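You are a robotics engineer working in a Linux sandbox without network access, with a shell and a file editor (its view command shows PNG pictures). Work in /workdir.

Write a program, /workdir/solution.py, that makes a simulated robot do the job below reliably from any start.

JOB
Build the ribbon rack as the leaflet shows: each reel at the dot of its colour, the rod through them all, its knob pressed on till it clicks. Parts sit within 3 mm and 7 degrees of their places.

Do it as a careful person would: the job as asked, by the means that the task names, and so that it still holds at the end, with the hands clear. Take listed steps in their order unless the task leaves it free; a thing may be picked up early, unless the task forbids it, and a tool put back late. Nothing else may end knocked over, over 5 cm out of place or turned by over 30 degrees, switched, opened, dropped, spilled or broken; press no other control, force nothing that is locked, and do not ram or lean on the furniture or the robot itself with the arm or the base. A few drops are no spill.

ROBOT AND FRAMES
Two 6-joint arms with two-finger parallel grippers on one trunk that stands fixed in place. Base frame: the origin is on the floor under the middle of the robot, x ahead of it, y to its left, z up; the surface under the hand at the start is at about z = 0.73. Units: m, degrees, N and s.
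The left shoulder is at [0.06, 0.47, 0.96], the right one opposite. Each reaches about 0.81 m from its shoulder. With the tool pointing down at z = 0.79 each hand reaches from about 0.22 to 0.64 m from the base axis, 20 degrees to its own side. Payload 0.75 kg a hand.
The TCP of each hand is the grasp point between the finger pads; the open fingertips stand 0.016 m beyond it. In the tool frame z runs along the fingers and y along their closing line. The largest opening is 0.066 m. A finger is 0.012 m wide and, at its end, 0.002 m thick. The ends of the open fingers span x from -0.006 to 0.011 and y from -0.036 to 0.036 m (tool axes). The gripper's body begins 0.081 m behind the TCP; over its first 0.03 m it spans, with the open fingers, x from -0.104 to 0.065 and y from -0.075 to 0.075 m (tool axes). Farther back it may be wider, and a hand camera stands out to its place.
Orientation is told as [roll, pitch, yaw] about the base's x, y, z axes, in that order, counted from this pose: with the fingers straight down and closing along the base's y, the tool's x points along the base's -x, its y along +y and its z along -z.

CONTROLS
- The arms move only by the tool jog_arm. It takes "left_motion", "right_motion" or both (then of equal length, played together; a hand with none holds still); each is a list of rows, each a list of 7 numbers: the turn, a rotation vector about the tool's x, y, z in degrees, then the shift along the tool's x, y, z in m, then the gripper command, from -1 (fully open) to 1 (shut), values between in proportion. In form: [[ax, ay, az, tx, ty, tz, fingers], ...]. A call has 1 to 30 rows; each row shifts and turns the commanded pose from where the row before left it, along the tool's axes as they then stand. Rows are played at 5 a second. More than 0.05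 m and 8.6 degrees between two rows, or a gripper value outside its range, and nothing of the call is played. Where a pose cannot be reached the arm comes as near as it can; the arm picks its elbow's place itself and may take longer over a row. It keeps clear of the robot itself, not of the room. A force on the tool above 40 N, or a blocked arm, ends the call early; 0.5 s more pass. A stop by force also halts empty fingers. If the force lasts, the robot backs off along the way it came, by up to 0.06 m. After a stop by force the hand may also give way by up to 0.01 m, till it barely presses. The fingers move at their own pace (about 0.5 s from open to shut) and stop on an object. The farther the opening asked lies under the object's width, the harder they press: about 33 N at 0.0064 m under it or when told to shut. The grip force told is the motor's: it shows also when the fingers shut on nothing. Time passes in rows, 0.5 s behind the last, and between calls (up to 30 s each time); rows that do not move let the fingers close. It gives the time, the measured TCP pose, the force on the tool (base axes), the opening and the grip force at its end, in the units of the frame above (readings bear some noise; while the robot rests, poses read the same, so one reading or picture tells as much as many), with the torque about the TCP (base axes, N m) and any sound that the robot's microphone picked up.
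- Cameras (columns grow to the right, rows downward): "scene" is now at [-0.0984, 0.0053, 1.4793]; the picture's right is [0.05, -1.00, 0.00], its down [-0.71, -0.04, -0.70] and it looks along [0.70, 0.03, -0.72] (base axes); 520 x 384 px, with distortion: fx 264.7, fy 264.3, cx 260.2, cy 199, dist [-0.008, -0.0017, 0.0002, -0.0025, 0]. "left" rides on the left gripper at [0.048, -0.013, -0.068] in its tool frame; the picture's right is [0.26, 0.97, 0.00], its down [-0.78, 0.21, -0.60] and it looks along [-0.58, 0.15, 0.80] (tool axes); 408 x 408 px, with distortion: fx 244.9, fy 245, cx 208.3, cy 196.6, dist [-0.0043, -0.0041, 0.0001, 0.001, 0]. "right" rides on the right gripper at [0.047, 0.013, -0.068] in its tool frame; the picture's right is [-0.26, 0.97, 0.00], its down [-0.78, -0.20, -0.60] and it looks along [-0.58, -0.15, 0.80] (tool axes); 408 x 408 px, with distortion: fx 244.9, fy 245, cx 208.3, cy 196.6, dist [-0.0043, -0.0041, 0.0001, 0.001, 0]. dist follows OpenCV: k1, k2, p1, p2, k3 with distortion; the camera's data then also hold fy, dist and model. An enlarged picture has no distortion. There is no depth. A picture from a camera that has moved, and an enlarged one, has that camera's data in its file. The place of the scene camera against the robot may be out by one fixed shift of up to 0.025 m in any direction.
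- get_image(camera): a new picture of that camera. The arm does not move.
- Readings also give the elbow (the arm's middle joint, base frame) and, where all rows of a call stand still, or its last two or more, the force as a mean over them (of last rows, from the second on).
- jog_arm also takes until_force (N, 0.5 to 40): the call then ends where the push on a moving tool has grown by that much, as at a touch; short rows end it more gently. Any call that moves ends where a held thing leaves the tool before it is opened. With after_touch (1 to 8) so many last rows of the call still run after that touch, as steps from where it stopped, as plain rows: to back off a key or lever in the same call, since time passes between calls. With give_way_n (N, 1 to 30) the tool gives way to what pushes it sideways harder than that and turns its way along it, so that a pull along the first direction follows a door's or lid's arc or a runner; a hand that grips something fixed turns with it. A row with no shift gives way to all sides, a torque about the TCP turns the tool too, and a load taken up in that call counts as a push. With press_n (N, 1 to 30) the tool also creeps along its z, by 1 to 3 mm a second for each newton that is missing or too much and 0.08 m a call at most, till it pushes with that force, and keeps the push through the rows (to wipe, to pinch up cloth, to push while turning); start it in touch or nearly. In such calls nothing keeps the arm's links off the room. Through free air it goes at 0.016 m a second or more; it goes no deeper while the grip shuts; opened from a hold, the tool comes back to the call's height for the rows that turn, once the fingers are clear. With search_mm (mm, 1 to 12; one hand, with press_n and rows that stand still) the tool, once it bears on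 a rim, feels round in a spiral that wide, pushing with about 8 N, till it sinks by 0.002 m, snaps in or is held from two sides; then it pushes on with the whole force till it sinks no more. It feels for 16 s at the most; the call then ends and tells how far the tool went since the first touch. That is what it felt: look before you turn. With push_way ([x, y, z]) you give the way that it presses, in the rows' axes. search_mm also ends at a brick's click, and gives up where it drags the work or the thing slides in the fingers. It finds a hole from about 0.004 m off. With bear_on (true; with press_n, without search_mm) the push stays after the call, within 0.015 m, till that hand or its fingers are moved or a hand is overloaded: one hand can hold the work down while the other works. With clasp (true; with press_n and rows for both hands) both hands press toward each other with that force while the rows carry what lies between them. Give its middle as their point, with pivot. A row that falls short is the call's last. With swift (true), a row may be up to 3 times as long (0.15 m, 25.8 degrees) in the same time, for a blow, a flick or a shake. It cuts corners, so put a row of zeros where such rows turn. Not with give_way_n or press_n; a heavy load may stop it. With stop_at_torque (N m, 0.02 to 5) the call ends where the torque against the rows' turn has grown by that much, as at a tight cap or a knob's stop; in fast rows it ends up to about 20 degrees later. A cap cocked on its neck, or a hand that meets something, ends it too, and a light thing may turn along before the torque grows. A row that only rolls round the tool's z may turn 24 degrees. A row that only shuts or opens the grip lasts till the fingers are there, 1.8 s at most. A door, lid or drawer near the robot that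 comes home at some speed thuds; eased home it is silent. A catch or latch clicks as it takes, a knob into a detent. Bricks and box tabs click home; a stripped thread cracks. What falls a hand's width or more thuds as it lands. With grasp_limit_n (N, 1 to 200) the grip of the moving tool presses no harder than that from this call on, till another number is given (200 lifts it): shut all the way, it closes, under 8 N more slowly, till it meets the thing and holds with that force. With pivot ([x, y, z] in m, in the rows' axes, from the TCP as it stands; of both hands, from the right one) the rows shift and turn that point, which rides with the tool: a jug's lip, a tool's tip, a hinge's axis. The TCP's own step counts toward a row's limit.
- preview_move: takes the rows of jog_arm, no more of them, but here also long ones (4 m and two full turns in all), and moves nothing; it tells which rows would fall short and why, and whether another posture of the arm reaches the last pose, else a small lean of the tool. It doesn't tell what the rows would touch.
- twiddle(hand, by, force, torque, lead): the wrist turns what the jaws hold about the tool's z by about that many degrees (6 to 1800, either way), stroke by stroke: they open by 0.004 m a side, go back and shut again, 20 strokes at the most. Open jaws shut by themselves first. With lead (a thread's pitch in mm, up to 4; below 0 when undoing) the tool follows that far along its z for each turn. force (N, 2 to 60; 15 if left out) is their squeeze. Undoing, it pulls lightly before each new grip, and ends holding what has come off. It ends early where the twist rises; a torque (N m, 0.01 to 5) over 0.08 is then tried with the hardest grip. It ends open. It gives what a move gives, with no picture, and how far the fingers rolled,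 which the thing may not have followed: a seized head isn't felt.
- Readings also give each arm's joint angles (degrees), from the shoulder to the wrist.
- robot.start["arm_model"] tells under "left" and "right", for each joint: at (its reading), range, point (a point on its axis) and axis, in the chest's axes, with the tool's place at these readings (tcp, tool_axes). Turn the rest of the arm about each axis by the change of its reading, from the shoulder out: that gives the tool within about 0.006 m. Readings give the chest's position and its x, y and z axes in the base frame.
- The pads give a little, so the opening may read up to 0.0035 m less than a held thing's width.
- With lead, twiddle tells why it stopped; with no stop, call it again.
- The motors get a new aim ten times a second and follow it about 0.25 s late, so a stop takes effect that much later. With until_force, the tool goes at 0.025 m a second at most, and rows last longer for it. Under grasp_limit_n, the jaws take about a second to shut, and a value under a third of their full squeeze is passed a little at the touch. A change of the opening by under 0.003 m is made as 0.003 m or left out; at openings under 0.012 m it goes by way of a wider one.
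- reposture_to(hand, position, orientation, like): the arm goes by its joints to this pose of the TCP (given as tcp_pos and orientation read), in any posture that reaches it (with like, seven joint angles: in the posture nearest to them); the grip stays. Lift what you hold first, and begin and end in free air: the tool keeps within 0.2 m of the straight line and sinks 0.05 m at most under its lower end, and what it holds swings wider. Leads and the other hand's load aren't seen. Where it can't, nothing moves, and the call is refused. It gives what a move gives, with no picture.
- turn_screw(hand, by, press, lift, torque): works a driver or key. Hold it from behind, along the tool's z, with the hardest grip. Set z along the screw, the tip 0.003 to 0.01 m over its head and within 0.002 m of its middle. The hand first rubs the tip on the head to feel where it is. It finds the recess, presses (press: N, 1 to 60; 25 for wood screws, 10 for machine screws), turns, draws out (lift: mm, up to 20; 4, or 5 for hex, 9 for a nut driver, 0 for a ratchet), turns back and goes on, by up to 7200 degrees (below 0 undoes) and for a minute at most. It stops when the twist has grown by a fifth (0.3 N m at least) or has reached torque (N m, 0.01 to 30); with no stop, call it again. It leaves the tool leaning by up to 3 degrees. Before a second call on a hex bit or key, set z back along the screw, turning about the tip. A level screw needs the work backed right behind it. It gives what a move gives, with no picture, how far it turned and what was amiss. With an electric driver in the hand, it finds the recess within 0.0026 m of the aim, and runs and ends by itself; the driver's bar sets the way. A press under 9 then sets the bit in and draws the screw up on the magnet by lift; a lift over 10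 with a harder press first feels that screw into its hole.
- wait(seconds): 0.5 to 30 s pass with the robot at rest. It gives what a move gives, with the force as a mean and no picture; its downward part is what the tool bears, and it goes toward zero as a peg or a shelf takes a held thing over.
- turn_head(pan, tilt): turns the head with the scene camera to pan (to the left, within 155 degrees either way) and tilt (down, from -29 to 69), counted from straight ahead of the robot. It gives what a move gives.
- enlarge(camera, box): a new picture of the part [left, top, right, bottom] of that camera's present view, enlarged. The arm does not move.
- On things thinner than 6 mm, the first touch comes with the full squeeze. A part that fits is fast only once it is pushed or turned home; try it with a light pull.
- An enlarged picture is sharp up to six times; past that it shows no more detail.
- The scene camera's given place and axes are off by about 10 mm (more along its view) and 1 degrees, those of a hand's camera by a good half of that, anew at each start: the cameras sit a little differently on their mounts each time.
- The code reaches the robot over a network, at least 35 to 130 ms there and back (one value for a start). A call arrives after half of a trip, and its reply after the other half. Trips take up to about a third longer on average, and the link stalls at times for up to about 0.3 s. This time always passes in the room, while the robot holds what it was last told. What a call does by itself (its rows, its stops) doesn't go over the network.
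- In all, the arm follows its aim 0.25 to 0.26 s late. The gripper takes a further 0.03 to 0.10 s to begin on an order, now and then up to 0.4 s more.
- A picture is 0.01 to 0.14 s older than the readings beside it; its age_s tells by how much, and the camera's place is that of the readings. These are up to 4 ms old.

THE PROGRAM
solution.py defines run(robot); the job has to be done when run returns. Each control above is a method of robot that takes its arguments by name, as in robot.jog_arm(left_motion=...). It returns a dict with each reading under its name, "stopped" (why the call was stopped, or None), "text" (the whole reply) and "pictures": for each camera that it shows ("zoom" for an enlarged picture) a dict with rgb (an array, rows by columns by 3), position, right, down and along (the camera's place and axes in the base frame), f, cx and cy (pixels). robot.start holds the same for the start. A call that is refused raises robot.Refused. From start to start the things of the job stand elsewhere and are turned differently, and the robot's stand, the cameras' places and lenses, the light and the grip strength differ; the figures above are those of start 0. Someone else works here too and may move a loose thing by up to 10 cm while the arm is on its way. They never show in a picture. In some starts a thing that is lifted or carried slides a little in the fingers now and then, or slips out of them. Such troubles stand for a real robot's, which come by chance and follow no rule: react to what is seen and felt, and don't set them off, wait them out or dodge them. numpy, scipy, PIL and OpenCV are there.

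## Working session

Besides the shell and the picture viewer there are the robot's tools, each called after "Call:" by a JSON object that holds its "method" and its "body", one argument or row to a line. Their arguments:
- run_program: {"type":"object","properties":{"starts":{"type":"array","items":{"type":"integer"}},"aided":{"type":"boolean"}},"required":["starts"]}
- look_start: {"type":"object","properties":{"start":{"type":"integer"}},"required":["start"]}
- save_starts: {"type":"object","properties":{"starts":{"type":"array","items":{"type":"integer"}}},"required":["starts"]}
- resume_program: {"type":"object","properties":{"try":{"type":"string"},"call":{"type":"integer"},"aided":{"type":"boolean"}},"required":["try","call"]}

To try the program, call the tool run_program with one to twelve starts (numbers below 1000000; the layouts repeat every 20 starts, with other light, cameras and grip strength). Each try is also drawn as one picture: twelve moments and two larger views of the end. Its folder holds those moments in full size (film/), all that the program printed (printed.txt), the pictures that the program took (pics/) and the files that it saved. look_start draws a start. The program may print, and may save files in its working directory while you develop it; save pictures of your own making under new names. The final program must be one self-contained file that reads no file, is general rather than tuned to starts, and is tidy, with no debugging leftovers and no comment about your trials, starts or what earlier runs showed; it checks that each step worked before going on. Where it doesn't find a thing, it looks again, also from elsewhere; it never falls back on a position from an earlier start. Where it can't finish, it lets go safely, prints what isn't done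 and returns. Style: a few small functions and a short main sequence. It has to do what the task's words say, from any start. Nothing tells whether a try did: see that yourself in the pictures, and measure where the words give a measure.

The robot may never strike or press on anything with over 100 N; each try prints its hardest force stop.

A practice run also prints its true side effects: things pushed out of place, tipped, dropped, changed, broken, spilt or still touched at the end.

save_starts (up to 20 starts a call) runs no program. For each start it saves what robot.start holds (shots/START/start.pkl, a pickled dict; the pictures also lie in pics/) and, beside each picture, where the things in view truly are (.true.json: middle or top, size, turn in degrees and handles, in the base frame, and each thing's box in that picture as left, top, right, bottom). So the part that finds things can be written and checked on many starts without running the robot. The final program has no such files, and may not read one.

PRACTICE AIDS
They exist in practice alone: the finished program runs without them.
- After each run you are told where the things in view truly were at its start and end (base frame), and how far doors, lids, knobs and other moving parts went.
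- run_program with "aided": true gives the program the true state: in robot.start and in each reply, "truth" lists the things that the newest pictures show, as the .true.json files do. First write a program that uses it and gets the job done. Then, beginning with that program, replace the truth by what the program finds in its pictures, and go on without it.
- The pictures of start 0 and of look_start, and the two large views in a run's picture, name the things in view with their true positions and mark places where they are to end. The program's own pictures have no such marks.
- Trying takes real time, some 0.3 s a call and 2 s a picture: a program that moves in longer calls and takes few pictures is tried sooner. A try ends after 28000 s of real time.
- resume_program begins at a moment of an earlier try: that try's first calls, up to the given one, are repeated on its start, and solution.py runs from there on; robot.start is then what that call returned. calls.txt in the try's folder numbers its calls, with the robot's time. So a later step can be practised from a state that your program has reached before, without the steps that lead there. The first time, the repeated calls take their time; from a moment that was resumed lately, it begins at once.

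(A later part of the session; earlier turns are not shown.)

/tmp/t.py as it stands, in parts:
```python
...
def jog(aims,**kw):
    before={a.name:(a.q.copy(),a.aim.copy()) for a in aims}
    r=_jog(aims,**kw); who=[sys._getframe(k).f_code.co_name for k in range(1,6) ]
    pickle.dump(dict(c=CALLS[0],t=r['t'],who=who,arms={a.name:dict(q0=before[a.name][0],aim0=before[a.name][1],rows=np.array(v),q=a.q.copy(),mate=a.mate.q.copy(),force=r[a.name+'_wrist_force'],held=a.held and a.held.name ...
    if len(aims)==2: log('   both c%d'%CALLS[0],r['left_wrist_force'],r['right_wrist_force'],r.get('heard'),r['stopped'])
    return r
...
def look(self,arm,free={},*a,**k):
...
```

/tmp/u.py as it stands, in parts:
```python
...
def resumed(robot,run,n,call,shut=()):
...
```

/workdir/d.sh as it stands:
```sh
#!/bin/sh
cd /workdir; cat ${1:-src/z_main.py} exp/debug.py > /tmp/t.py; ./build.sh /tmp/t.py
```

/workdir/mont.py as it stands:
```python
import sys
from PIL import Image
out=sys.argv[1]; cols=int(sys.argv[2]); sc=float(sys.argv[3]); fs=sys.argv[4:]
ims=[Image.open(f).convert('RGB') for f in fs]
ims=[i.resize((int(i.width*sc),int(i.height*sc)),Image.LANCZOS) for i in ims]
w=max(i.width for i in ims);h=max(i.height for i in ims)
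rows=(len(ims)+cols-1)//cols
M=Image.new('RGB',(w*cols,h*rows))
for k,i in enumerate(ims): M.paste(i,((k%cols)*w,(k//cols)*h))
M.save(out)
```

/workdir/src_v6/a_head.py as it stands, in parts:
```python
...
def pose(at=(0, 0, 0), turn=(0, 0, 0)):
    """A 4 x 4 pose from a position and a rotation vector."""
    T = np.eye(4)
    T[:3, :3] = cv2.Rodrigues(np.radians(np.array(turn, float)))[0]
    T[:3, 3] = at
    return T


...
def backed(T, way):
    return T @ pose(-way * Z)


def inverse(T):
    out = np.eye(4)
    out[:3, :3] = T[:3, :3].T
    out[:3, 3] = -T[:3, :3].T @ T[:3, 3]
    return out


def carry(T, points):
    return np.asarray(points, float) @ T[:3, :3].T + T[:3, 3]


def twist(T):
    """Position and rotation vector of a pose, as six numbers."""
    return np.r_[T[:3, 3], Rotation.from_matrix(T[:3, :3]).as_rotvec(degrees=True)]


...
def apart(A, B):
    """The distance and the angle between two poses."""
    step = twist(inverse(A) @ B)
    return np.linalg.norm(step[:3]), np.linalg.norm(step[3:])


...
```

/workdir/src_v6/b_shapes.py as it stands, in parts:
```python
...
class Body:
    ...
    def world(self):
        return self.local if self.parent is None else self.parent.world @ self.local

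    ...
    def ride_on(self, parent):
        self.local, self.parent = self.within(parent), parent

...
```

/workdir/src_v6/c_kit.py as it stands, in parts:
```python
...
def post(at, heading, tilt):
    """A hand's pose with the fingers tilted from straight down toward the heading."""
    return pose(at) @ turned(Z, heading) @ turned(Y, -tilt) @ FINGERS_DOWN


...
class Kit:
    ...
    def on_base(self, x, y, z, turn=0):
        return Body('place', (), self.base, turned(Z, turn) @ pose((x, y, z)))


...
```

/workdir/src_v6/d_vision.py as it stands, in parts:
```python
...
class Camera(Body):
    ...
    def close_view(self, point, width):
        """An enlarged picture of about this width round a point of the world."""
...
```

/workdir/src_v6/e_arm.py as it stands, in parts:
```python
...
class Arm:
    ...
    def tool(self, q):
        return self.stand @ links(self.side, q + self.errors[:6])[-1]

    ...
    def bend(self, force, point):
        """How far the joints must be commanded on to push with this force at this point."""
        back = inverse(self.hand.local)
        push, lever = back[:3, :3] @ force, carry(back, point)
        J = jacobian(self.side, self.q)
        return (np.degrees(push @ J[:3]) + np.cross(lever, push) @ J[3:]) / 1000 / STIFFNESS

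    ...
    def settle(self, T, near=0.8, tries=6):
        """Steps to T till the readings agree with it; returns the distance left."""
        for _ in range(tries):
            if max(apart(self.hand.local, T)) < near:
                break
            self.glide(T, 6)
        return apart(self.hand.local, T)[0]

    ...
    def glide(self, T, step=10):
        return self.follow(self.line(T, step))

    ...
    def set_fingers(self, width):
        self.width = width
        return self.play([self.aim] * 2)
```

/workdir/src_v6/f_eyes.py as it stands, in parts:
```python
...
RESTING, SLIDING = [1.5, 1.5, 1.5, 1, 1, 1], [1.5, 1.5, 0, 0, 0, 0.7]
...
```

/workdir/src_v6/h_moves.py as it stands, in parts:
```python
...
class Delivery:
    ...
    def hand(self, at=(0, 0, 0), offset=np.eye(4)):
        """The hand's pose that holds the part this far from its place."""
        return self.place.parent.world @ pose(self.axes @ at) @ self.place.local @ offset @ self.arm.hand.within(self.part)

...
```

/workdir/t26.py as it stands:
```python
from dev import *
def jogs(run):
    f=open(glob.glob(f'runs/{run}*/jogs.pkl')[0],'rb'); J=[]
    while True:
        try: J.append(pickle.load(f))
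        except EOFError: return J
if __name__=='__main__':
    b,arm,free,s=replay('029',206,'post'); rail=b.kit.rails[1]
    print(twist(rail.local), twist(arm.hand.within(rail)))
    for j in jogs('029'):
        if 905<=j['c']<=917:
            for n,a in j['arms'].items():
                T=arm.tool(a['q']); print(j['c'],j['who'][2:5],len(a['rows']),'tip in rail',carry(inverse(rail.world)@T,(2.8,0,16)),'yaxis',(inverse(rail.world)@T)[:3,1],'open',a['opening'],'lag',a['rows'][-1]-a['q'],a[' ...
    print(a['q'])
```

```bash
cd /workdir && for s in 40 75 51; do echo == $s; awk '/^plan.*knob/{p=1} /^plan.*rail/{p=0} p' runs/040_start$s/log.txt | grep -v TEXT | sed 's/| hand [^|]*//; s/stopped in row 5//; s/the commanded pose.*//' | cut -c1-170; done; cat t54.py
```

```text
== 40
plan c710 1259s knob cost 4.2 left tilt 40 across 22 at [-0.0  7.2 11.8] -> base [  0.0 116.0  59.0   0.0   0.0   0.0]
  s169 c713 grasp r 0.78 | base 0.4/0.0 (0.99 227)
  s170 c714 grasp l 0.87 | knob 0.5/0.2 (1.00 17) | base 0.4/0.1 (0.98 63)
  s171 c716 grasp l 0.87 | knob 0.4/0.4 (1.00 22) | base 0.2/0.0 (1.00 28)
grasp c722 1276s knob open 20.9 grip err [-1.3 -0.2  1.3 -0.0  0.2  0.3]
  s172 c723 take l 0.76 | knob 0.5/0.3 (0.74 31) | base 0.1/0.0 (1.00 15)
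  s173 c729 attempt l 0.84 | grasp 0.3/0.4 (0.83 81) | base 0.4/0.1 (0.97 277) miss [-1.0 42.0 14.7  0.3  0.6  0.6]
  s174 c731 grasp r 0.75 | rod 0.2/0.1 (0.00 0) | base 0.4/0.0 (0.98 87)
  s175 c733 grasp r 0.82 | rod 0.3/0.0 (0.00 0) | base 0.6/0.0 (0.99 81)
grasp c737 1306s rod open 20.3 grip err [ 0.8  0.3  0.2 -0.3  0.2 -0.3]
  s176 c741 press_on_knob l 0.88 | grasp 0.1/0.3 (0.88 69) | base 0.2/0.1 (0.93 361) miss [-0.7 24.6 -3.1  0.1  0.4 -0.3]
  s177 c751 press_on_knob l 0.86 | grasp 0.2/0.2 (0.91 64) | base 0.1/0.0 (0.94 372) miss [ 1.2  3.3  0.1  0.3  0.1 -0.1]
   both c752 [-2.1, 15.8, 2.7] [0.8, -13.8, -1.0] None None
   both c753 [-2.7, 2.1, 2.2] [-0.8, -2.6, 0.4] None None
   both c754 [-2.2, 21.0, 2.0] [1.1, -20.3, 1.3] None None
   both c755 [-3.0, 1.9, 1.1] [-0.8, -1.9, 1.8] None None
   both c756 [-0.2, -0.1, 0.7] [-2.2, -0.3, 0.8] None  (left hand): the arm was blocked; 
   both c757 [-1.8, 2.2, 2.9] [-0.9, -2.2, 2.0] None None
   both c758 [-0.5, 0.6, 0.0] [-1.3, -0.8, 1.2] None  (left hand): the arm was blocked; 
   both c759 [0.0, 1.8, 2.9] [-1.3, -2.4, 2.7] None None
   both c760 [0.3, 0.0, 0.7] [-1.7, -0.8, 1.0] None  (right hand): the arm was blocked; 
   both c761 [-0.2, 0.3, 4.5] [-0.7, -1.2, 2.0] None None
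   both c762 [0.3, -0.5, 0.4] [-0.7, -0.6, 0.8] None  (right hand): the arm was blocked; 
   both c763 [-1.7, 0.1, 4.6] [-1.3, 0.5, 2.6] None None
   both c764 [1.3, 0.2, 0.8] [-1.5, -0.6, 1.8] None  (right hand): the arm was blocked; 
   both c765 [0.4, 0.1, 2.2] [-1.8, -0.4, 2.0] None None
  s178 c772 attempt l 0.87 | grasp 0.1/0.3 (0.71 68) | base 0.1/0.1 (0.99 296) miss [-1.3 40.4 17.7 -0.3  0.4 -0.1]
  s179 c774 grasp r 0.75 | rod 1.0/0.4 (0.00 0) | base 0.4/0.0 (0.95 81)
  s180 c776 grasp r 0.82 | rod 0.1/0.1 (0.00 0) | base 0.5/0.1 (0.97 91)
grasp c780 1470s rod open 20.3 grip err [0.5 0.2 1.2 0.0 0.0 0.1]
  s181 c784 press_on_knob l 0.89 | grasp 0.3/0.1 (0.89 71) | base 0.1/0.1 (0.92 367) miss [-0.1 23.0  1.2 -0.3 -0.1 -0.1]
  s182 c794 press_on_knob l 0.87 | grasp 0.2/0.2 (0.90 67) | base 0.1/0.0 (0.94 373) miss [-0.1  2.1  2.5  0.0 -0.1 -0.1]
   both c795 [-1.9, 15.8, -0.2] [-1.7, -14.8, 1.3] None None
   both c796 [-0.4, 2.2, 1.6] [-1.8, -1.3, 0.1] None None
   both c797 [-3.4, 21.0, 2.1] [-2.3, -20.3, 2.5] None None
   both c798 [-3.5, 1.1, 1.5] [-2.4, -1.2, 0.9] None None
   both c799 [-0.3, 1.8, 0.9] [-1.7, -2.2, 0.8] None  (left hand): the arm was blocked; 
   both c800 [0.2, 1.1, 1.4] [-1.2, -0.8, 1.9] None None
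   both c801 [-1.2, 1.0, 1.1] [-1.5, -1.3, 0.7] None  (left hand): the arm was blocked; 
   both c802 [-1.4, 1.4, 5.1] [-2.3, -0.5, 3.1] None None
   both c803 [0.1, 0.7, -0.8] [-1.6, -0.8, 0.8] None  (left hand): the arm was blocked; 
   both c804 [-1.0, 0.5, 2.2] [-0.2, 1.4, 2.9] None None
   both c805 [0.8, -1.3, -1.0] [-0.3, 1.9, 0.0] snap  (left hand): the arm was blocked; 
   both c806 [-0.4, -0.6, 1.8] [-1.1, 0.8, 0.9] None None
  s183 c812 put l 0.84 | knob 0.4/0.1 (1.00 49) | base 0.2/0.1 (0.97 185)
put c812 1606s [('knob', array([ 0.3, -0.2,  0.3, -0.2,  0.1, -0.1]))] base [60.4 19.6  0.4]
== 75
plan c774 1250s knob cost 4.3 left tilt 45 across 22 at [-0.0  8.2 11.2] -> base [  0.0 116.0  59.0   0.0   0.0   0.0]
  s171 c777 grasp r 0.74 | base 0.7/0.0 (0.95 211)
  s172 c778 grasp l 0.91 | knob 0.3/0.2 (1.00 24) | base 0.2/0.0 (1.00 60)
  s173 c780 grasp l 0.89 | knob 0.2/0.2 (1.00 26) | base 0.3/0.2 (1.00 31)
grasp c785 1266s knob open 21.0 grip err [-0.5  0.8  0.8 -0.4  0.0  0.0]
  s174 c786 take l 0.78 | knob 1.2/0.3 (0.78 27) | base 0.0/0.0 (0.00 0)
  s175 c792 attempt l 0.83 | grasp 0.1/0.4 (0.74 76) | base 0.3/0.3 (1.00 330) miss [-2.5 39.6 13.8 -0.1  0.6  0.0]
  s176 c794 grasp r 0.70 | rod 0.2/0.1 (0.00 0) | base 0.2/0.1 (0.99 76)
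  s177 c796 grasp r 0.77 | rod 0.2/0.1 (0.00 0) | base 0.4/0.1 (0.99 92)
grasp c802 1295s rod open 20.4 grip err [ 0.8  0.1  0.5 -0.0  0.0  0.1]
  s178 c806 press_on_knob l 0.88 | grasp 0.2/0.2 (0.85 54) | base 0.1/0.1 (0.99 335) miss [-1.2 24.6 -2.9 -0.2  0.4  0.2]
  s179 c816 press_on_knob l 0.80 | grasp 0.0/0.1 (0.84 50) | base 0.1/0.0 (0.98 358) miss [ 8.0 13.1 -0.3  0.3 -0.1  0.9]
  s180 c823 attempt l 0.85 | grasp 0.1/0.0 (0.76 63) | base 0.1/0.0 (0.99 333) miss [-3.2 38.8 17.5  0.1  0.6 -0.5]
  s181 c825 grasp r 0.72 | rod 0.1/0.1 (0.00 0) | base 0.4/0.0 (0.97 93)
  s182 c827 grasp r 0.77 | rod 0.2/0.2 (0.00 0) | base 0.2/0.1 (0.99 100)
grasp c833 1364s rod open 20.7 grip err [-1.2 -0.8  0.6  0.1 -0.2  0.1]
  s183 c837 press_on_knob l 0.86 | grasp 0.3/0.1 (0.83 60) | base 0.4/0.2 (0.98 354) miss [ 1.9 23.7  2.7 -0.2 -0.1 -0.2]
  s184 c847 press_on_knob l 0.85 | grasp 0.2/0.1 (0.88 58) | base 0.1/0.0 (0.97 382) miss [ 0.3  1.0  0.6  0.2 -0.2 -0.1]
   both c848 [-1.1, 14.0, 0.8] [2.4, -11.2, 0.7] None None
   both c849 [-1.5, 1.3, 1.3] [0.9, 0.1, 0.9] None None
   both c850 [-1.9, 17.9, 1.7] [6.0, -15.4, 1.5] None None
   both c851 [-1.5, 2.1, 0.2] [1.0, 0.5, -0.4] None None
   both c852 [-1.8, 1.1, -1.2] [-0.4, 0.6, 0.4] None  (right hand): the arm was blocked (hand on something outside); 
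   both c853 [1.6, -1.2, 0.4] [-0.1, 0.8, 2.0] None None
   both c854 [-0.2, 1.6, 0.4] [0.3, 0.0, -0.4] None  (right hand): the arm was blocked; 
   both c855 [0.1, -0.7, 3.5] [0.2, 2.4, 1.6] None None
   both c856 [-1.1, 0.0, 1.3] [-0.2, 1.7, 0.5] snap  (right hand): the arm was blocked (hand on something outside); 
   both c857 [0.0, -0.9, 1.1] [1.6, 3.2, 0.2] None None
  s185 c863 put l 0.77 | knob 0.6/0.2 (1.00 45) | base 0.2/0.0 (0.99 121)
put c863 1491s [('knob', array([-0.1, -1.3,  0.3, -0.0, -0.0, -0.1]))] base [54.7 13.7  0.5]
== 51
plan c895 1458s knob cost 5.1 left tilt 45 across 22 at [-0.0  8.2 11.2] -> base [  0.0 116.0  59.0   0.0   0.0   0.0]
  s206 c898 grasp r 0.77 | base 0.4/0.1 (1.00 217)
  s207 c899 grasp l 0.85 | knob 0.8/0.3 (1.00 24) | base 1.0/0.1 (1.00 61)
  s208 c901 grasp l 0.79 | knob 0.4/0.3 (0.96 26) | base 0.2/0.1 (1.00 19)
grasp c905 1470s knob open 20.9 grip err [-2.2 -0.3  1.6 -0.0 -0.2  0.3]
  s209 c906 take l 0.69 | knob 1.0/0.3 (0.64 28) | base 0.2/0.1 (0.92 12)
  s210 c912 attempt l 0.83 | grasp 1.8/0.6 (0.79 82) | base 0.6/0.1 (0.97 349) miss [-1.1 36.9 15.0 -0.5  0.2  0.1]
  s211 c914 grasp r 0.70 | rod 0.7/0.1 (0.00 0) | base 0.3/0.1 (0.96 113)
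  s212 c916 grasp r 0.76 | rod 0.1/0.1 (0.00 0) | base 0.5/0.0 (0.99 133)
grasp c922 1497s rod open 20.6 grip err [-0.2  0.1  0.5 -0.2  0.1  0.1]
  s213 c926 press_on_knob l 0.86 | grasp 0.2/0.6 (0.83 65) | base 0.3/0.1 (0.99 361) miss [ 0.6 24.9 -2.8 -0.4  0.2 -0.4]
  s214 c931 press_on_knob l 0.75 | grasp 0.9/2.4 (0.91 66) | base 0.1/0.0 (0.91 277) miss [ 2.1  6.6 -0.8 -1.5  0.4 -1.4]
  s215 c938 attempt l 0.86 | grasp 0.1/0.1 (0.88 59) | base 0.0/0.0 (0.99 341) miss [-1.1 39.9 18.0 -0.2  0.0  0.0]
  s216 c940 grasp r 0.70 | rod 0.5/0.4 (0.00 0) | base 0.3/0.0 (0.96 112)
  s217 c942 grasp r 0.73 | rod 0.2/0.2 (0.00 0) | base 0.4/0.1 (1.00 117)
grasp c946 1568s rod open 20.4 grip err [-0.1 -0.3  0.0  0.1  0.0 -0.0]
  s218 c950 press_on_knob l 0.86 | grasp 0.3/0.7 (0.87 67) | base 0.3/0.1 (0.98 358) miss [ 0.7 23.2  2.4 -0.6 -0.2 -0.3]
  s219 c960 press_on_knob l 0.88 | grasp 0.4/0.2 (0.88 65) | base 0.1/0.0 (0.95 279) miss [-0.0  2.8  0.3  0.2 -0.3  0.2]
   both c961 [0.0, 16.2, 1.6] [-1.0, -16.0, 1.1] None None
   both c962 [-3.0, 3.2, 1.5] [-1.1, -1.2, 1.3] None None
   both c963 [-1.8, 22.1, 3.3] [-2.5, -19.1, 0.9] None None
   both c964 [1.4, -0.6, 0.0] [-3.2, -0.5, 3.9] snap None
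  s220 c970 put l 0.73 | knob 0.7/0.2 (1.00 53) | base 0.5/0.0 (1.00 81)
put c970 1654s [('knob', array([-0.8, -0.6,  0.4, -0.1,  0.1,  0.2]))] base [55.2 -0.3  0.0]
from t26 import *
run,n,c0,c1=sys.argv[1],*map(int,sys.argv[2:5])
b,arm,free,s=replay(run,n,'post'); base=b.kit.base
print('errors',arm.errors, 'base',twist(base.world))
for j in jogs(run):
    if c0<=j['c']<=c1:
        for nm,a in j['arms'].items():
            ar=b.left if nm=='left' else b.right
            T=inverse(base.world)@ar.tool(a['q']); print(j['c'],nm[0],j['who'][2:4],len(a['rows']),'tip',carry(T,(2.8,0,16)).round(1),'z',T[:3,2].round(2),'x',T[:3,0].round(2),'open %.1f'%a['opening'],'q',a['q'].round(1),'lag',(a['rows'][-1]-a['q']).round(1),a['force'])
```

```bash
cd /workdir && sed -n 750,766p runs/040_start40/calls.txt | cut -c1-220; for d in runs/038* runs/040*; do echo -n "$(basename $d): "; awk '/^plan.*knob/{n=0} /attempt/{n=0} /both/{n++; if($0~/snap/)printf "%d ", (n+1)/2}' $d/log.txt; grep "^put.*knob" $d/log.txt | tail -1 | sed 's/.*base//'; done; cat exp/r0.py r.sh; ls exp
```

```text
750 1046.2 s enlarge
751 1046.4 s enlarge
752 1049.7 s jog_arm
753 1051.4 s jog_arm
754 1053.0 s jog_arm
755 1054.7 s jog_arm
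756 1056.5 s jog_arm
757 1058.1 s jog_arm
758 1059.8 s jog_arm
759 1061.5 s jog_arm
760 1063.1 s jog_arm
761 1064.7 s jog_arm
762 1066.3 s jog_arm
763 1068.0 s jog_arm
764 1069.5 s jog_arm
765 1071.1 s jog_arm
766 1072.4 s jog_arm
038_start101: 1  [46.6  6.1 -0.5]
038_start52: 038_start55: 038_start59: 2  [55.4 20.5  3.9]
040_start40: 6  [60.4 19.6  0.4]
040_start48: 1  [54.3  1.7 -0.2]
040_start49: 1  [49.2 10.2  3.0]
040_start51: 2  [55.2 -0.3  0.0]
040_start53: 1  [54.8 -0.1  0.1]
040_start63: 2  [ 55.7 -14.9  -0.7]
040_start72: 1  [53.4  4.9 -2.1]
040_start75: 5  [54.7 13.7  0.5]

def resumed(robot,run,n,call,shut=()):
    import glob
    def load(name):
        f=open(glob.glob(f'/workdir/runs/{run}*/{name}.pkl')[0],'rb'); out=[]
        while True:
            try: out.append(pickle.load(f))
            except EOFError: return out
    b=Bench(robot); E=every(b); s=[s for s in load('states') if s['n']==n][0]
    for x,T,p,ps in zip(E,s['post'],s['parent'],s['paints']):
        if not any(x in a.bodies+a.limbs for a in b.arms): x.local=T.copy(); x.parent=E[p] if p>=0 else None
        for so,q in zip(x.solids,ps): so.paint=q
    for a,e,h in zip(b.arms,s['errors'],s['held']):
        a.errors=e.copy(); a.doubt=np.diag([.1,.1,.1,.2,.2,.3,1,1,.5,.1])**2; a.held=E[h] if h>=0 else None; a.reckon()
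        js=[j['arms'][a.name] for j in load('jogs') if j['c']<=call and a.name in j['arms']]
        if js and np.abs(js[-1]['rows'][-1]-a.q).max()<3: a.aim=js[-1]['rows'][-1].copy()
        a.width=0 if a.held or a.name in shut else a.opening
    return b
def reels_of(kit):
    dots=[s for s in kit.base.solids if s.paint in COLOURS]
    return [[r for r in kit.reels if any(s.paint==d.paint for s in r.solids)][0] for d in dots]
#!/bin/sh
cd /workdir; cat src/z_main.py exp/r0.py exp/$1.py > /tmp/u.py; ./d.sh /tmp/u.py
common.py
debug.py
drop.py
e1.py
e2.py
e3.py
e4.py
e5.py
e6.py
e7.py
r0.py
r1.py
r2.py
r3.py
r4.py
r5.py
r6.py
r7.py
r8.py
```

```bash
cd /workdir && cat > exp/r9.py <<'E'
def run(robot):
    b=resumed(robot,'040_start40',177,751,shut=('right',)); arm=b.left; kit=b.kit; knob=kit.knob
    goal=kit.on_base(0,116,59); F=lambda f: goal.world[:3,:3]@(0,-f,0); pt=knob.world[:3,3]
    def show(tag,r):
        P=[carry(inverse(kit.base.world)@a.hand.local,(2.8,0,16)) for a in b.arms]
        print(tag,'L',P[0],r['left_wrist_force'],'R',P[1],r['right_wrist_force'],r.get('heard'),r['stopped'],[l for l in r['text'].split('\n') if 'allow' in l or 'clear' in l or 'short' in l])
    def pics(tag):
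        ims=[c.close_view(carry(kit.base.world,(0,y,60)),60).rgb for c,y in ((b.head,110),(b.head,-110),(b.left.camera,110),(b.right.camera,-110))]
        cv2.imwrite('k_%s.jpg'%tag,np.hstack([cv2.resize(i,(380,380)) for i in ims]).clip(0,255).astype(np.uint8)[...,::-1])
    rests={a:a.aim for a in b.arms}; pics('0')
    for f in (6,12,16,19,21,23,25):
        r=jog({a:np.linspace(a.aim,rests[a]+a.bend(F(f)*(1 if a is arm else -1),pt),4)[1:] for a in b.arms}); show(f,r)
        print('   lag',[apart(a.tool(a.aim),a.hand.local)[0].round() for a in b.arms])
        if r['stopped'] or r.get('heard'): break
        if f==21: pics('21')
    pics('end')
E
./r.sh r9
```

```text
(no output)
```

Call:
{"method": "resume_program", "body": {
  "try": "040_start40",
  "call": 751
}}

```text
start 40: the program ran to its end; ended at 1058 s after 22 calls; force stops 0; side effects: rr rod is still touched; rr knob is still touched; picture: runs/041_start40/film.png
truly, at the start (base frame, m): ribbon rack base middle [0.581, 0.029, 0.759], turned -94.0 degrees; rack end middle [0.402, -0.253, 0.766], turned -90.0 degrees; rack end middle [0.401, -0.343, 0.766], turned -90.0 degrees; rack divider middle [0.567, -0.204, 0.766], turned -90.0 degrees; rack divider middle [0.567, -0.252, 0.766], turned -90.0 degrees; rack divider middle [0.566, -0.3, 0.766], turned -90.0 degrees; rack divider middle [0.566, -0.348, 0.766], turned -90.0 degrees; rack divider middle [0.566, -0.396, 0.766], turned -90.0 degrees; ribbon reel middle [0.435, 0.302, 0.767], turned 0.0 degrees; ribbon reel middle [0.56, 0.226, 0.767], turned 0.0 degrees; ribbon reel middle [0.436, 0.377, 0.767], turned 0.0 degrees; ribbon reel middle [0.561, 0.376, 0.767], turned 0.0 degrees; ribbon reel middle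 [0.435, 0.227, 0.767], turned 0.0 degrees; ribbon reel middle [0.56, 0.301, 0.767], turned 0.0 degrees; reel rod middle [0.423, -0.004, 0.755], turned 180.0 degrees; guide rail middle [0.376, -0.003, 0.75], turned -90.0 degrees
truly, at the end (base frame, m): ribbon rack base middle [0.534, 0.015, 0.759], turned -90.0 degrees; rack end middle [0.535, 0.117, 0.786], turned -90.0 degrees; rack end middle [0.534, -0.086, 0.786], turned 90.0 degrees; rack divider middle [0.535, 0.083, 0.786], turned -90.0 degrees; rack divider middle [0.535, 0.049, 0.786], turned -90.0 degrees; rack divider middle [0.534, 0.016, 0.786], turned -90.0 degrees; rack divider middle [0.534, -0.019, 0.786], turned -90.0 degrees; rack divider middle [0.534, -0.053, 0.786], turned -90.0 degrees; ribbon reel middle [0.533, 0.1, 0.799], turned 0.0 degrees; ribbon reel middle [0.535, 0.067, 0.799], turned 0.0 degrees; ribbon reel middle [0.535, 0.031, 0.799], turned 0.0 degrees; ribbon reel middle [0.533, -0.001, 0.799], turned 0.0 degrees; ribbon reel middle [0.535, -0.035, 0.799], turned 0.0 degrees; ribbon reel middle [0.535, -0.07, 0.799], turned 0.0 degrees; reel rod middle [0.535, 0.014, 0.798], turned 180.0 degrees; guide rail middle [0.376, -0.003, 0.75], turned -90.0 degrees
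6 L [  1.4 117.1  56.3] [-2.5, 8.1, 0.5] R [   1.6 -112.8   55.8] [-1.8, -7.6, 0.3] None None ["left joints allow a turn about the tool's z of: [70.0, -270.0]", "right joints allow a turn about the tool's z of: [300.0, -40.0]"]
   lag [np.float64(26.0), np.float64(24.0)]
12 L [  1.6 117.0  56.5] [-2.6, 15.4, 1.7] R [   1.6 -112.9   55.7] [-2.5, -14.5, 1.6] None None ["left joints allow a turn about the tool's z of: [70.0, -270.0]", "right joints allow a turn about the tool's z of: [300.0, -40.0]"]
   lag [np.float64(48.0), np.float64(45.0)]
16 L [  1.6 116.9  56.6] [-1.4, 19.3, 1.2] R [   1.7 -112.9   55.6] [0.6, -18.1, 1.4] None None ["left joints allow a turn about the tool's z of: [70.0, -270.0]", "right joints allow a turn about the tool's z of: [300.0, -40.0]"]
   lag [np.float64(62.0), np.float64(60.0)]
19 L [  1.7 116.8  56.6] [-5.4, 23.0, 2.8] R [   1.7 -113.0   55.6] [-0.2, -21.2, 0.9] None None ["left joints allow a turn about the tool's z of: [80.0, -270.0]", "right joints allow a turn about the tool's z of: [300.0, -40.0]"]
   lag [np.float64(73.0), np.float64(71.0)]
21 L [  1.6 116.6  56.7] [-1.7, 24.2, 2.6] R [   1.7 -113.1   55.5] [-0.8, -23.9, 1.7] None None ["left joints allow a turn about the tool's z of: [70.0, -270.0]", "right joints allow a turn about the tool's z of: [300.0, -40.0]"]
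   lag [np.float64(80.0), np.float64(78.0)]
23 L [  1.7 116.7  56.1] [-0.9, 0.9, -0.3] R [   1.5 -113.1   55.8] [-1.4, -0.9, -0.5] None stopped in row 3 (left hand): the arm was blocked; the commanded pose is now the measured one ["left joints allow a turn about the tool's z of: [70.0, -270.0]", "right joints allow a turn about the tool's z of: [300.0, -40.0]"]
   lag [np.float64(0.0), np.float64(0.0)]
```

```bash
cd /workdir; python3 mont.py pics/k41.png 1 1 runs/041_start40/k_0.jpg runs/041_start40/k_21.jpg
```

```text
(no output)
```

View /workdir/pics/k41.png

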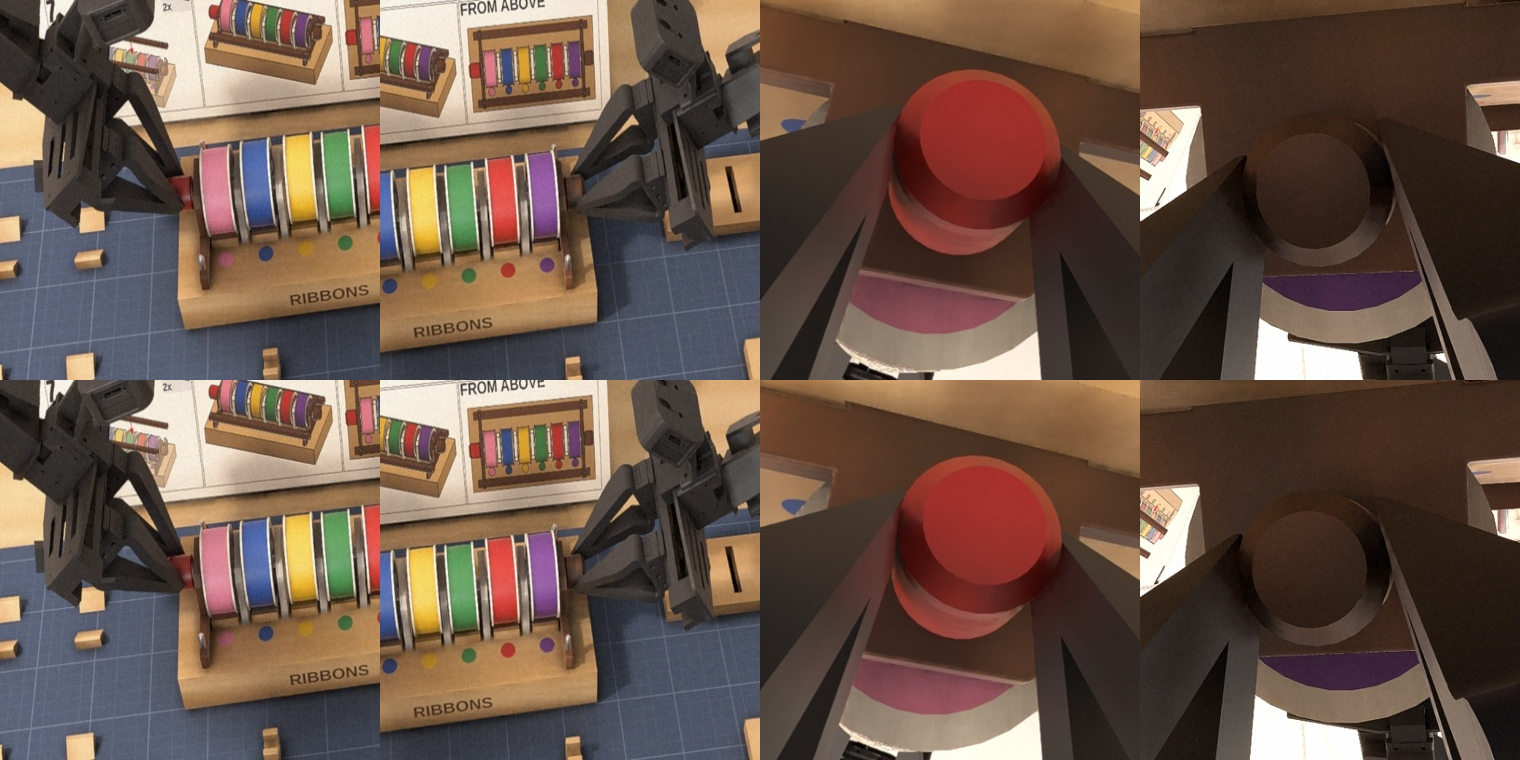

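```bash
cd /workdir && cat > exp/k0.py <<'E'
def setup(robot):
    global b,arm,kit,knob,goal,F,pt,rests
    b=resumed(robot,'040_start40',177,751,shut=('right',)); arm=b.left; kit=b.kit; knob=kit.knob
    goal=kit.on_base(0,116,59); F=lambda f: goal.world[:3,:3]@(0,-f,0); pt=knob.world[:3,3]
    rests={a:a.aim for a in b.arms}
def show(tag,r):
    P=[carry(inverse(kit.base.world)@a.hand.local,(2.8,0,16)) for a in b.arms]
    print(tag,'t%.2f'%r['t'],'L',P[0],r['left_wrist_force'],'R',P[1],r['right_wrist_force'],r.get('heard'),str(r['stopped'])[:70],[l[:150] for l in r['text'].split('\n') if not l.startswith(('t:','left_','right_','chest','head','stop','left joints','right joints')) and l.strip()])
    return r
def aims(f,shares): return {a:rests[a]+np.outer(shares,a.bend(F(f)*(1 if a is arm else -1),pt)) for a in b.arms}
def relax(): return jog({a:np.linspace(a.aim,rests[a],6)[1:] for a in rests})
E
cat exp/k0.py > exp/r9.py; cat >> exp/r9.py <<'E'
def run(robot):
    setup(robot); show('0',relax())
    for f,sh in ((26,(1,)),(26,(1,1)),(26,(1,)*8),(30,(1,)),(34,(1,)),(38,(1,))):
        r=show((f,len(sh)),jog(aims(f,sh),swift=True)); r2=show('  relax',relax())
        if r.get('heard') or r2.get('heard'): break
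E
./r.sh r9
```

```text
(no output)
```

Call:
{"method": "resume_program", "body": {
  "try": "040_start40",
  "call": 751
}}

```text
start 40: the program ran to its end; ended at 1068 s after 17 calls; force stops 0; side effects: rr rod is still touched; rr knob is still touched; picture: runs/042_start40/film.png
truly, at the start (base frame, m): ribbon rack base middle [0.581, 0.029, 0.759], turned -94.0 degrees; rack end middle [0.402, -0.253, 0.766], turned -90.0 degrees; rack end middle [0.401, -0.343, 0.766], turned -90.0 degrees; rack divider middle [0.567, -0.204, 0.766], turned -90.0 degrees; rack divider middle [0.567, -0.252, 0.766], turned -90.0 degrees; rack divider middle [0.566, -0.3, 0.766], turned -90.0 degrees; rack divider middle [0.566, -0.348, 0.766], turned -90.0 degrees; rack divider middle [0.566, -0.396, 0.766], turned -90.0 degrees; ribbon reel middle [0.435, 0.302, 0.767], turned 0.0 degrees; ribbon reel middle [0.56, 0.226, 0.767], turned 0.0 degrees; ribbon reel middle [0.436, 0.377, 0.767], turned 0.0 degrees; ribbon reel middle [0.561, 0.376, 0.767], turned 0.0 degrees; ribbon reel middle [0.435, 0.227, 0.767], turned 0.0 degrees; ribbon reel middle [0.56, 0.301, 0.767], turned 0.0 degrees; reel rod middle [0.423, -0.004, 0.755], turned 180.0 degrees; guide rail middle [0.376, -0.003, 0.75], turned -90.0 degrees
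truly, at the end (base frame, m): ribbon rack base middle [0.534, 0.015, 0.759], turned -90.0 degrees; rack end middle [0.534, 0.116, 0.786], turned -90.0 degrees; rack end middle [0.534, -0.087, 0.786], turned 90.0 degrees; rack divider middle [0.534, 0.083, 0.786], turned -90.0 degrees; rack divider middle [0.534, 0.049, 0.786], turned -90.0 degrees; rack divider middle [0.534, 0.015, 0.786], turned -90.0 degrees; rack divider middle [0.534, -0.019, 0.786], turned -90.0 degrees; rack divider middle [0.534, -0.053, 0.786], turned -90.0 degrees; ribbon reel middle [0.533, 0.1, 0.799], turned 6.0 degrees; ribbon reel middle [0.535, 0.067, 0.799], turned 0.0 degrees; ribbon reel middle [0.535, 0.031, 0.799], turned 0.0 degrees; ribbon reel middle [0.533, -0.001, 0.799], turned 0.0 degrees; ribbon reel middle [0.535, -0.035, 0.799], turned 0.0 degrees; ribbon reel middle [0.535, -0.07, 0.799], turned 0.0 degrees; reel rod middle [0.535, 0.011, 0.798], turned -180.0 degrees; guide rail middle [0.376, -0.003, 0.75], turned -90.0 degrees
0 t1049.90 L [  1.2 117.5  56.2] [-3.2, 2.4, 1.1] R [   1.4 -112.7   56.0] [-0.1, -0.9, -0.1] None None []
(26, 1) t1051.20 L [  1.6 116.8  56.6] [-0.6, -0.2, -0.6] R [   1.5 -112.8   56.2] [-1.4, -0.4, 0.6] None stopped in row 1 (left hand): the arm was blocked; the commanded pose  []
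  relax t1052.90 L [  1.6 116.6  56.1] [-0.8, 1.4, 1.3] R [   1.6 -112.9   55.9] [0.4, -0.6, 0.7] None None []
(26, 2) t1054.20 L [  1.4 116.7  56.0] [0.0, -0.3, -0.6] R [   1.5 -112.9   55.7] [-0.7, -0.6, 0.7] None stopped in row 2 (left hand): the arm was blocked; the commanded pose  []
  relax t1055.80 L [  1.3 116.6  55.9] [-1.5, 0.9, 1.9] R [   1.7 -112.9   55.8] [0.6, -0.7, 3.6] None None []
(26, 8) t1057.20 L [  1.0 116.0  55.7] [0.3, 0.0, 1.1] R [   1.6 -113.1   55.9] [-1.8, 0.0, 1.7] None stopped in row 4 (left hand): the arm was blocked; the commanded pose  []
  relax t1058.80 L [  1.1 116.1  55.6] [-0.3, 1.5, 4.5] R [   1.8 -113.1   55.8] [0.3, -0.7, 2.6] None None []
(30, 1) t1060.10 L [  1.1 115.5  55.9] [-0.3, 0.7, 0.3] R [   1.2 -112.9   55.8] [-1.5, -0.7, 2.3] None stopped in row 1 (left hand): the arm was blocked; the commanded pose  []
  relax t1061.80 L [  1.1 115.4  55.7] [1.2, 2.1, 4.5] R [   1.6 -113.0   55.8] [-1.2, -0.9, 3.9] None None []
(34, 1) t1063.00 L [  1.1 114.6  55.9] [-0.4, 0.5, -0.5] R [   1.2 -113.0   55.8] [-0.4, -0.4, 1.1] None stopped in row 1 (left hand): the arm was blocked; the commanded pose  []
  relax t1064.70 L [  0.4 115.6  55.4] [-0.5, 0.9, 2.3] R [   1.4 -113.1   55.8] [-0.7, -0.7, 2.7] None None []
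(38, 1) t1065.90 L [  0.8 113.1  55.8] [1.7, -0.4, 0.9] R [   1.6 -112.1   55.6] [-0.2, -1.0, 1.8] None stopped in row 1 (left hand): the arm was blocked; the commanded pose  []
  relax t1067.50 L [  0.5 113.6  55.6] [-0.5, -0.2, 4.4] R [   1.2 -111.8   55.5] [0.5, 1.4, 3.1] None None []
```

```bash
cd /workdir; cat exp/k0.py > exp/r9.py; cat >> exp/r9.py <<'E'
def pics(tag):
    ims=[c.close_view(carry(kit.base.world,(0,y,60)),60).rgb for c,y in ((b.head,110),(b.head,-110),(b.left.camera,110),(b.right.camera,-110))]
    cv2.imwrite('k_%s.jpg'%tag,np.hstack([cv2.resize(i,(380,380)) for i in ims]).clip(0,255).astype(np.uint8)[...,::-1])
def run(robot):
    global rests
    setup(robot); knob.ride_on(kit.base); arm.held=None
    for a,y in ((b.right,-123),(b.left,130.3)):
        t=55; s=a.side
        a.set_fingers(32); a.glide(backed(a.hand.local,32),6); a.set_fingers(0)
        def P(out): return kit.base.world@pose((0,y+s*out,59))@post((0,0,0),-90*s,t)@pose((2.1,0,-16))
        a.glide(P(14),6); b.look(a,{kit.base:SLIDING,**({knob:RESTING} if a is arm else {})}); a.settle(P(5),.7); a.glide(P(0),2)
        print(a.name,twist(inverse(P(0))@a.hand.local),twist(knob.local))
    rests={a:a.aim for a in b.arms}; pics('0')
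    for f in (6,12,16,19,21):
        r=show(f,jog({a:np.linspace(a.aim,v[-1],4)[1:] for a,v in aims(f,(1,)).items()}))
        if r['stopped'] or r.get('heard'): break
    pics('21'); relax()
    for f in (24,27,30,34,38):
        if r.get('heard'): break
        r=show(f,jog(aims(f,(.25,.5,.75,1,1)),swift=True)); r2=relax()
    pics('end')
E
./r.sh r9
```

```text
(no output)
```

Call:
{"method": "resume_program", "body": {
  "try": "040_start40",
  "call": 751
}}

```text
start 40: the program ran to its end; ended at 1099 s after 51 calls; force stops 0; side effects: rr rod is still touched; picture: runs/043_start40/film.png
truly, at the start (base frame, m): ribbon rack base middle [0.581, 0.029, 0.759], turned -94.0 degrees; rack end middle [0.402, -0.253, 0.766], turned -90.0 degrees; rack end middle [0.401, -0.343, 0.766], turned -90.0 degrees; rack divider middle [0.567, -0.204, 0.766], turned -90.0 degrees; rack divider middle [0.567, -0.252, 0.766], turned -90.0 degrees; rack divider middle [0.566, -0.3, 0.766], turned -90.0 degrees; rack divider middle [0.566, -0.348, 0.766], turned -90.0 degrees; rack divider middle [0.566, -0.396, 0.766], turned -90.0 degrees; ribbon reel middle [0.435, 0.302, 0.767], turned 0.0 degrees; ribbon reel middle [0.56, 0.226, 0.767], turned 0.0 degrees; ribbon reel middle [0.436, 0.377, 0.767], turned 0.0 degrees; ribbon reel middle [0.561, 0.376, 0.767], turned 0.0 degrees; ribbon reel middle [0.435, 0.227, 0.767], turned 0.0 degrees; ribbon reel middle [0.56, 0.301, 0.767], turned 0.0 degrees; reel rod middle [0.423, -0.004, 0.755], turned 180.0 degrees; guide rail middle [0.376, -0.003, 0.75], turned -90.0 degrees
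truly, at the end (base frame, m): ribbon rack base middle [0.534, 0.015, 0.759], turned -90.0 degrees; rack end middle [0.534, 0.117, 0.786], turned -90.0 degrees; rack end middle [0.534, -0.087, 0.786], turned 90.0 degrees; rack divider middle [0.534, 0.083, 0.786], turned -90.0 degrees; rack divider middle [0.534, 0.049, 0.786], turned -90.0 degrees; rack divider middle [0.534, 0.016, 0.786], turned -90.0 degrees; rack divider middle [0.534, -0.019, 0.786], turned -90.0 degrees; rack divider middle [0.534, -0.053, 0.786], turned -90.0 degrees; ribbon reel middle [0.533, 0.1, 0.799], turned 0.0 degrees; ribbon reel middle [0.535, 0.067, 0.799], turned 0.0 degrees; ribbon reel middle [0.535, 0.031, 0.799], turned 0.0 degrees; ribbon reel middle [0.533, -0.001, 0.799], turned 0.0 degrees; ribbon reel middle [0.535, -0.035, 0.799], turned 0.0 degrees; ribbon reel middle [0.535, -0.069, 0.799], turned 0.0 degrees; reel rod middle [0.533, 0.014, 0.798], turned -180.0 degrees; guide rail middle [0.376, -0.003, 0.75], turned -90.0 degrees
right [ 0.9 -0.3 -1.0 -0.1  0.2  0.1] [  1.0 119.1  58.6   0.4   0.1  -0.3]
left [ 0.5  0.4 -1.1 -0.3  0.1  0.1] [  1.0 119.2  58.6   0.4   0.1  -0.3]
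6 t1074.70 L [  2.3 134.1  56.5] [-2.1, 6.3, -0.1] R [   1.7 -124.5   55.1] [-2.0, -6.3, 1.0] None None []
12 t1076.00 L [  2.6 133.5  57.4] [-0.4, 13.0, -0.2] R [   1.4 -124.5   55.1] [-1.3, -14.9, 0.9] None None []
16 t1077.20 L [  2.9 133.4  57.7] [-0.6, 17.2, 1.3] R [   1.4 -124.5   55.1] [-3.3, -17.3, 1.6] None None []
19 t1078.40 L [  3.1 133.2  57.8] [-1.0, 19.7, 0.9] R [   1.8 -124.5   54.9] [-0.2, -18.5, 0.3] None None []
21 t1079.60 L [  3.8 132.6  58.4] [0.2, 21.9, 0.4] R [   1.8 -124.1   55.1] [-1.7, -22.9, -0.1] None None []
24 t1083.70 L [  4.0 133.4  58.5] [0.4, 1.6, -1.3] R [   2.2 -125.3   55.3] [-1.6, -1.3, 0.7] None stopped in row 5 (right hand): the arm was blocked (hand on something  []
27 t1087.00 L [  4.5 132.8  58.5] [1.2, 0.5, 0.0] R [   3.3 -126.0   54.4] [-0.9, -2.0, 0.3] None stopped in row 5 (left hand): the arm was blocked (hand on something o []
30 t1090.40 L [  1.8 131.9  58.2] [0.9, 1.4, 0.2] R [   1.5 -127.0   52.5] [-0.9, -1.7, 0.5] None stopped in row 5 (left hand): the arm was blocked (hand on something o []
34 t1093.70 L [  3.3 132.1  58.7] [1.0, 0.0, -0.6] R [   2.0 -126.5   51.9] [-0.6, -0.7, 0.5] None stopped in row 5 (right hand): the arm was blocked (hand on something  []
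38 t1096.90 L [  2.9 131.3  59.1] [1.4, 0.5, 0.6] R [   1.6 -126.1   52.0] [-0.7, -0.7, 0.1] snap stopped in row 5 (left hand): the arm was blocked (hand on something o ['heard: snap']
```

```bash
cd /workdir && python3 mont.py pics/k43.png 1 0.8 runs/043_start40/k_0.jpg runs/043_start40/k_21.jpg runs/043_start40/k_end.jpg
```

```text
(no output)
```

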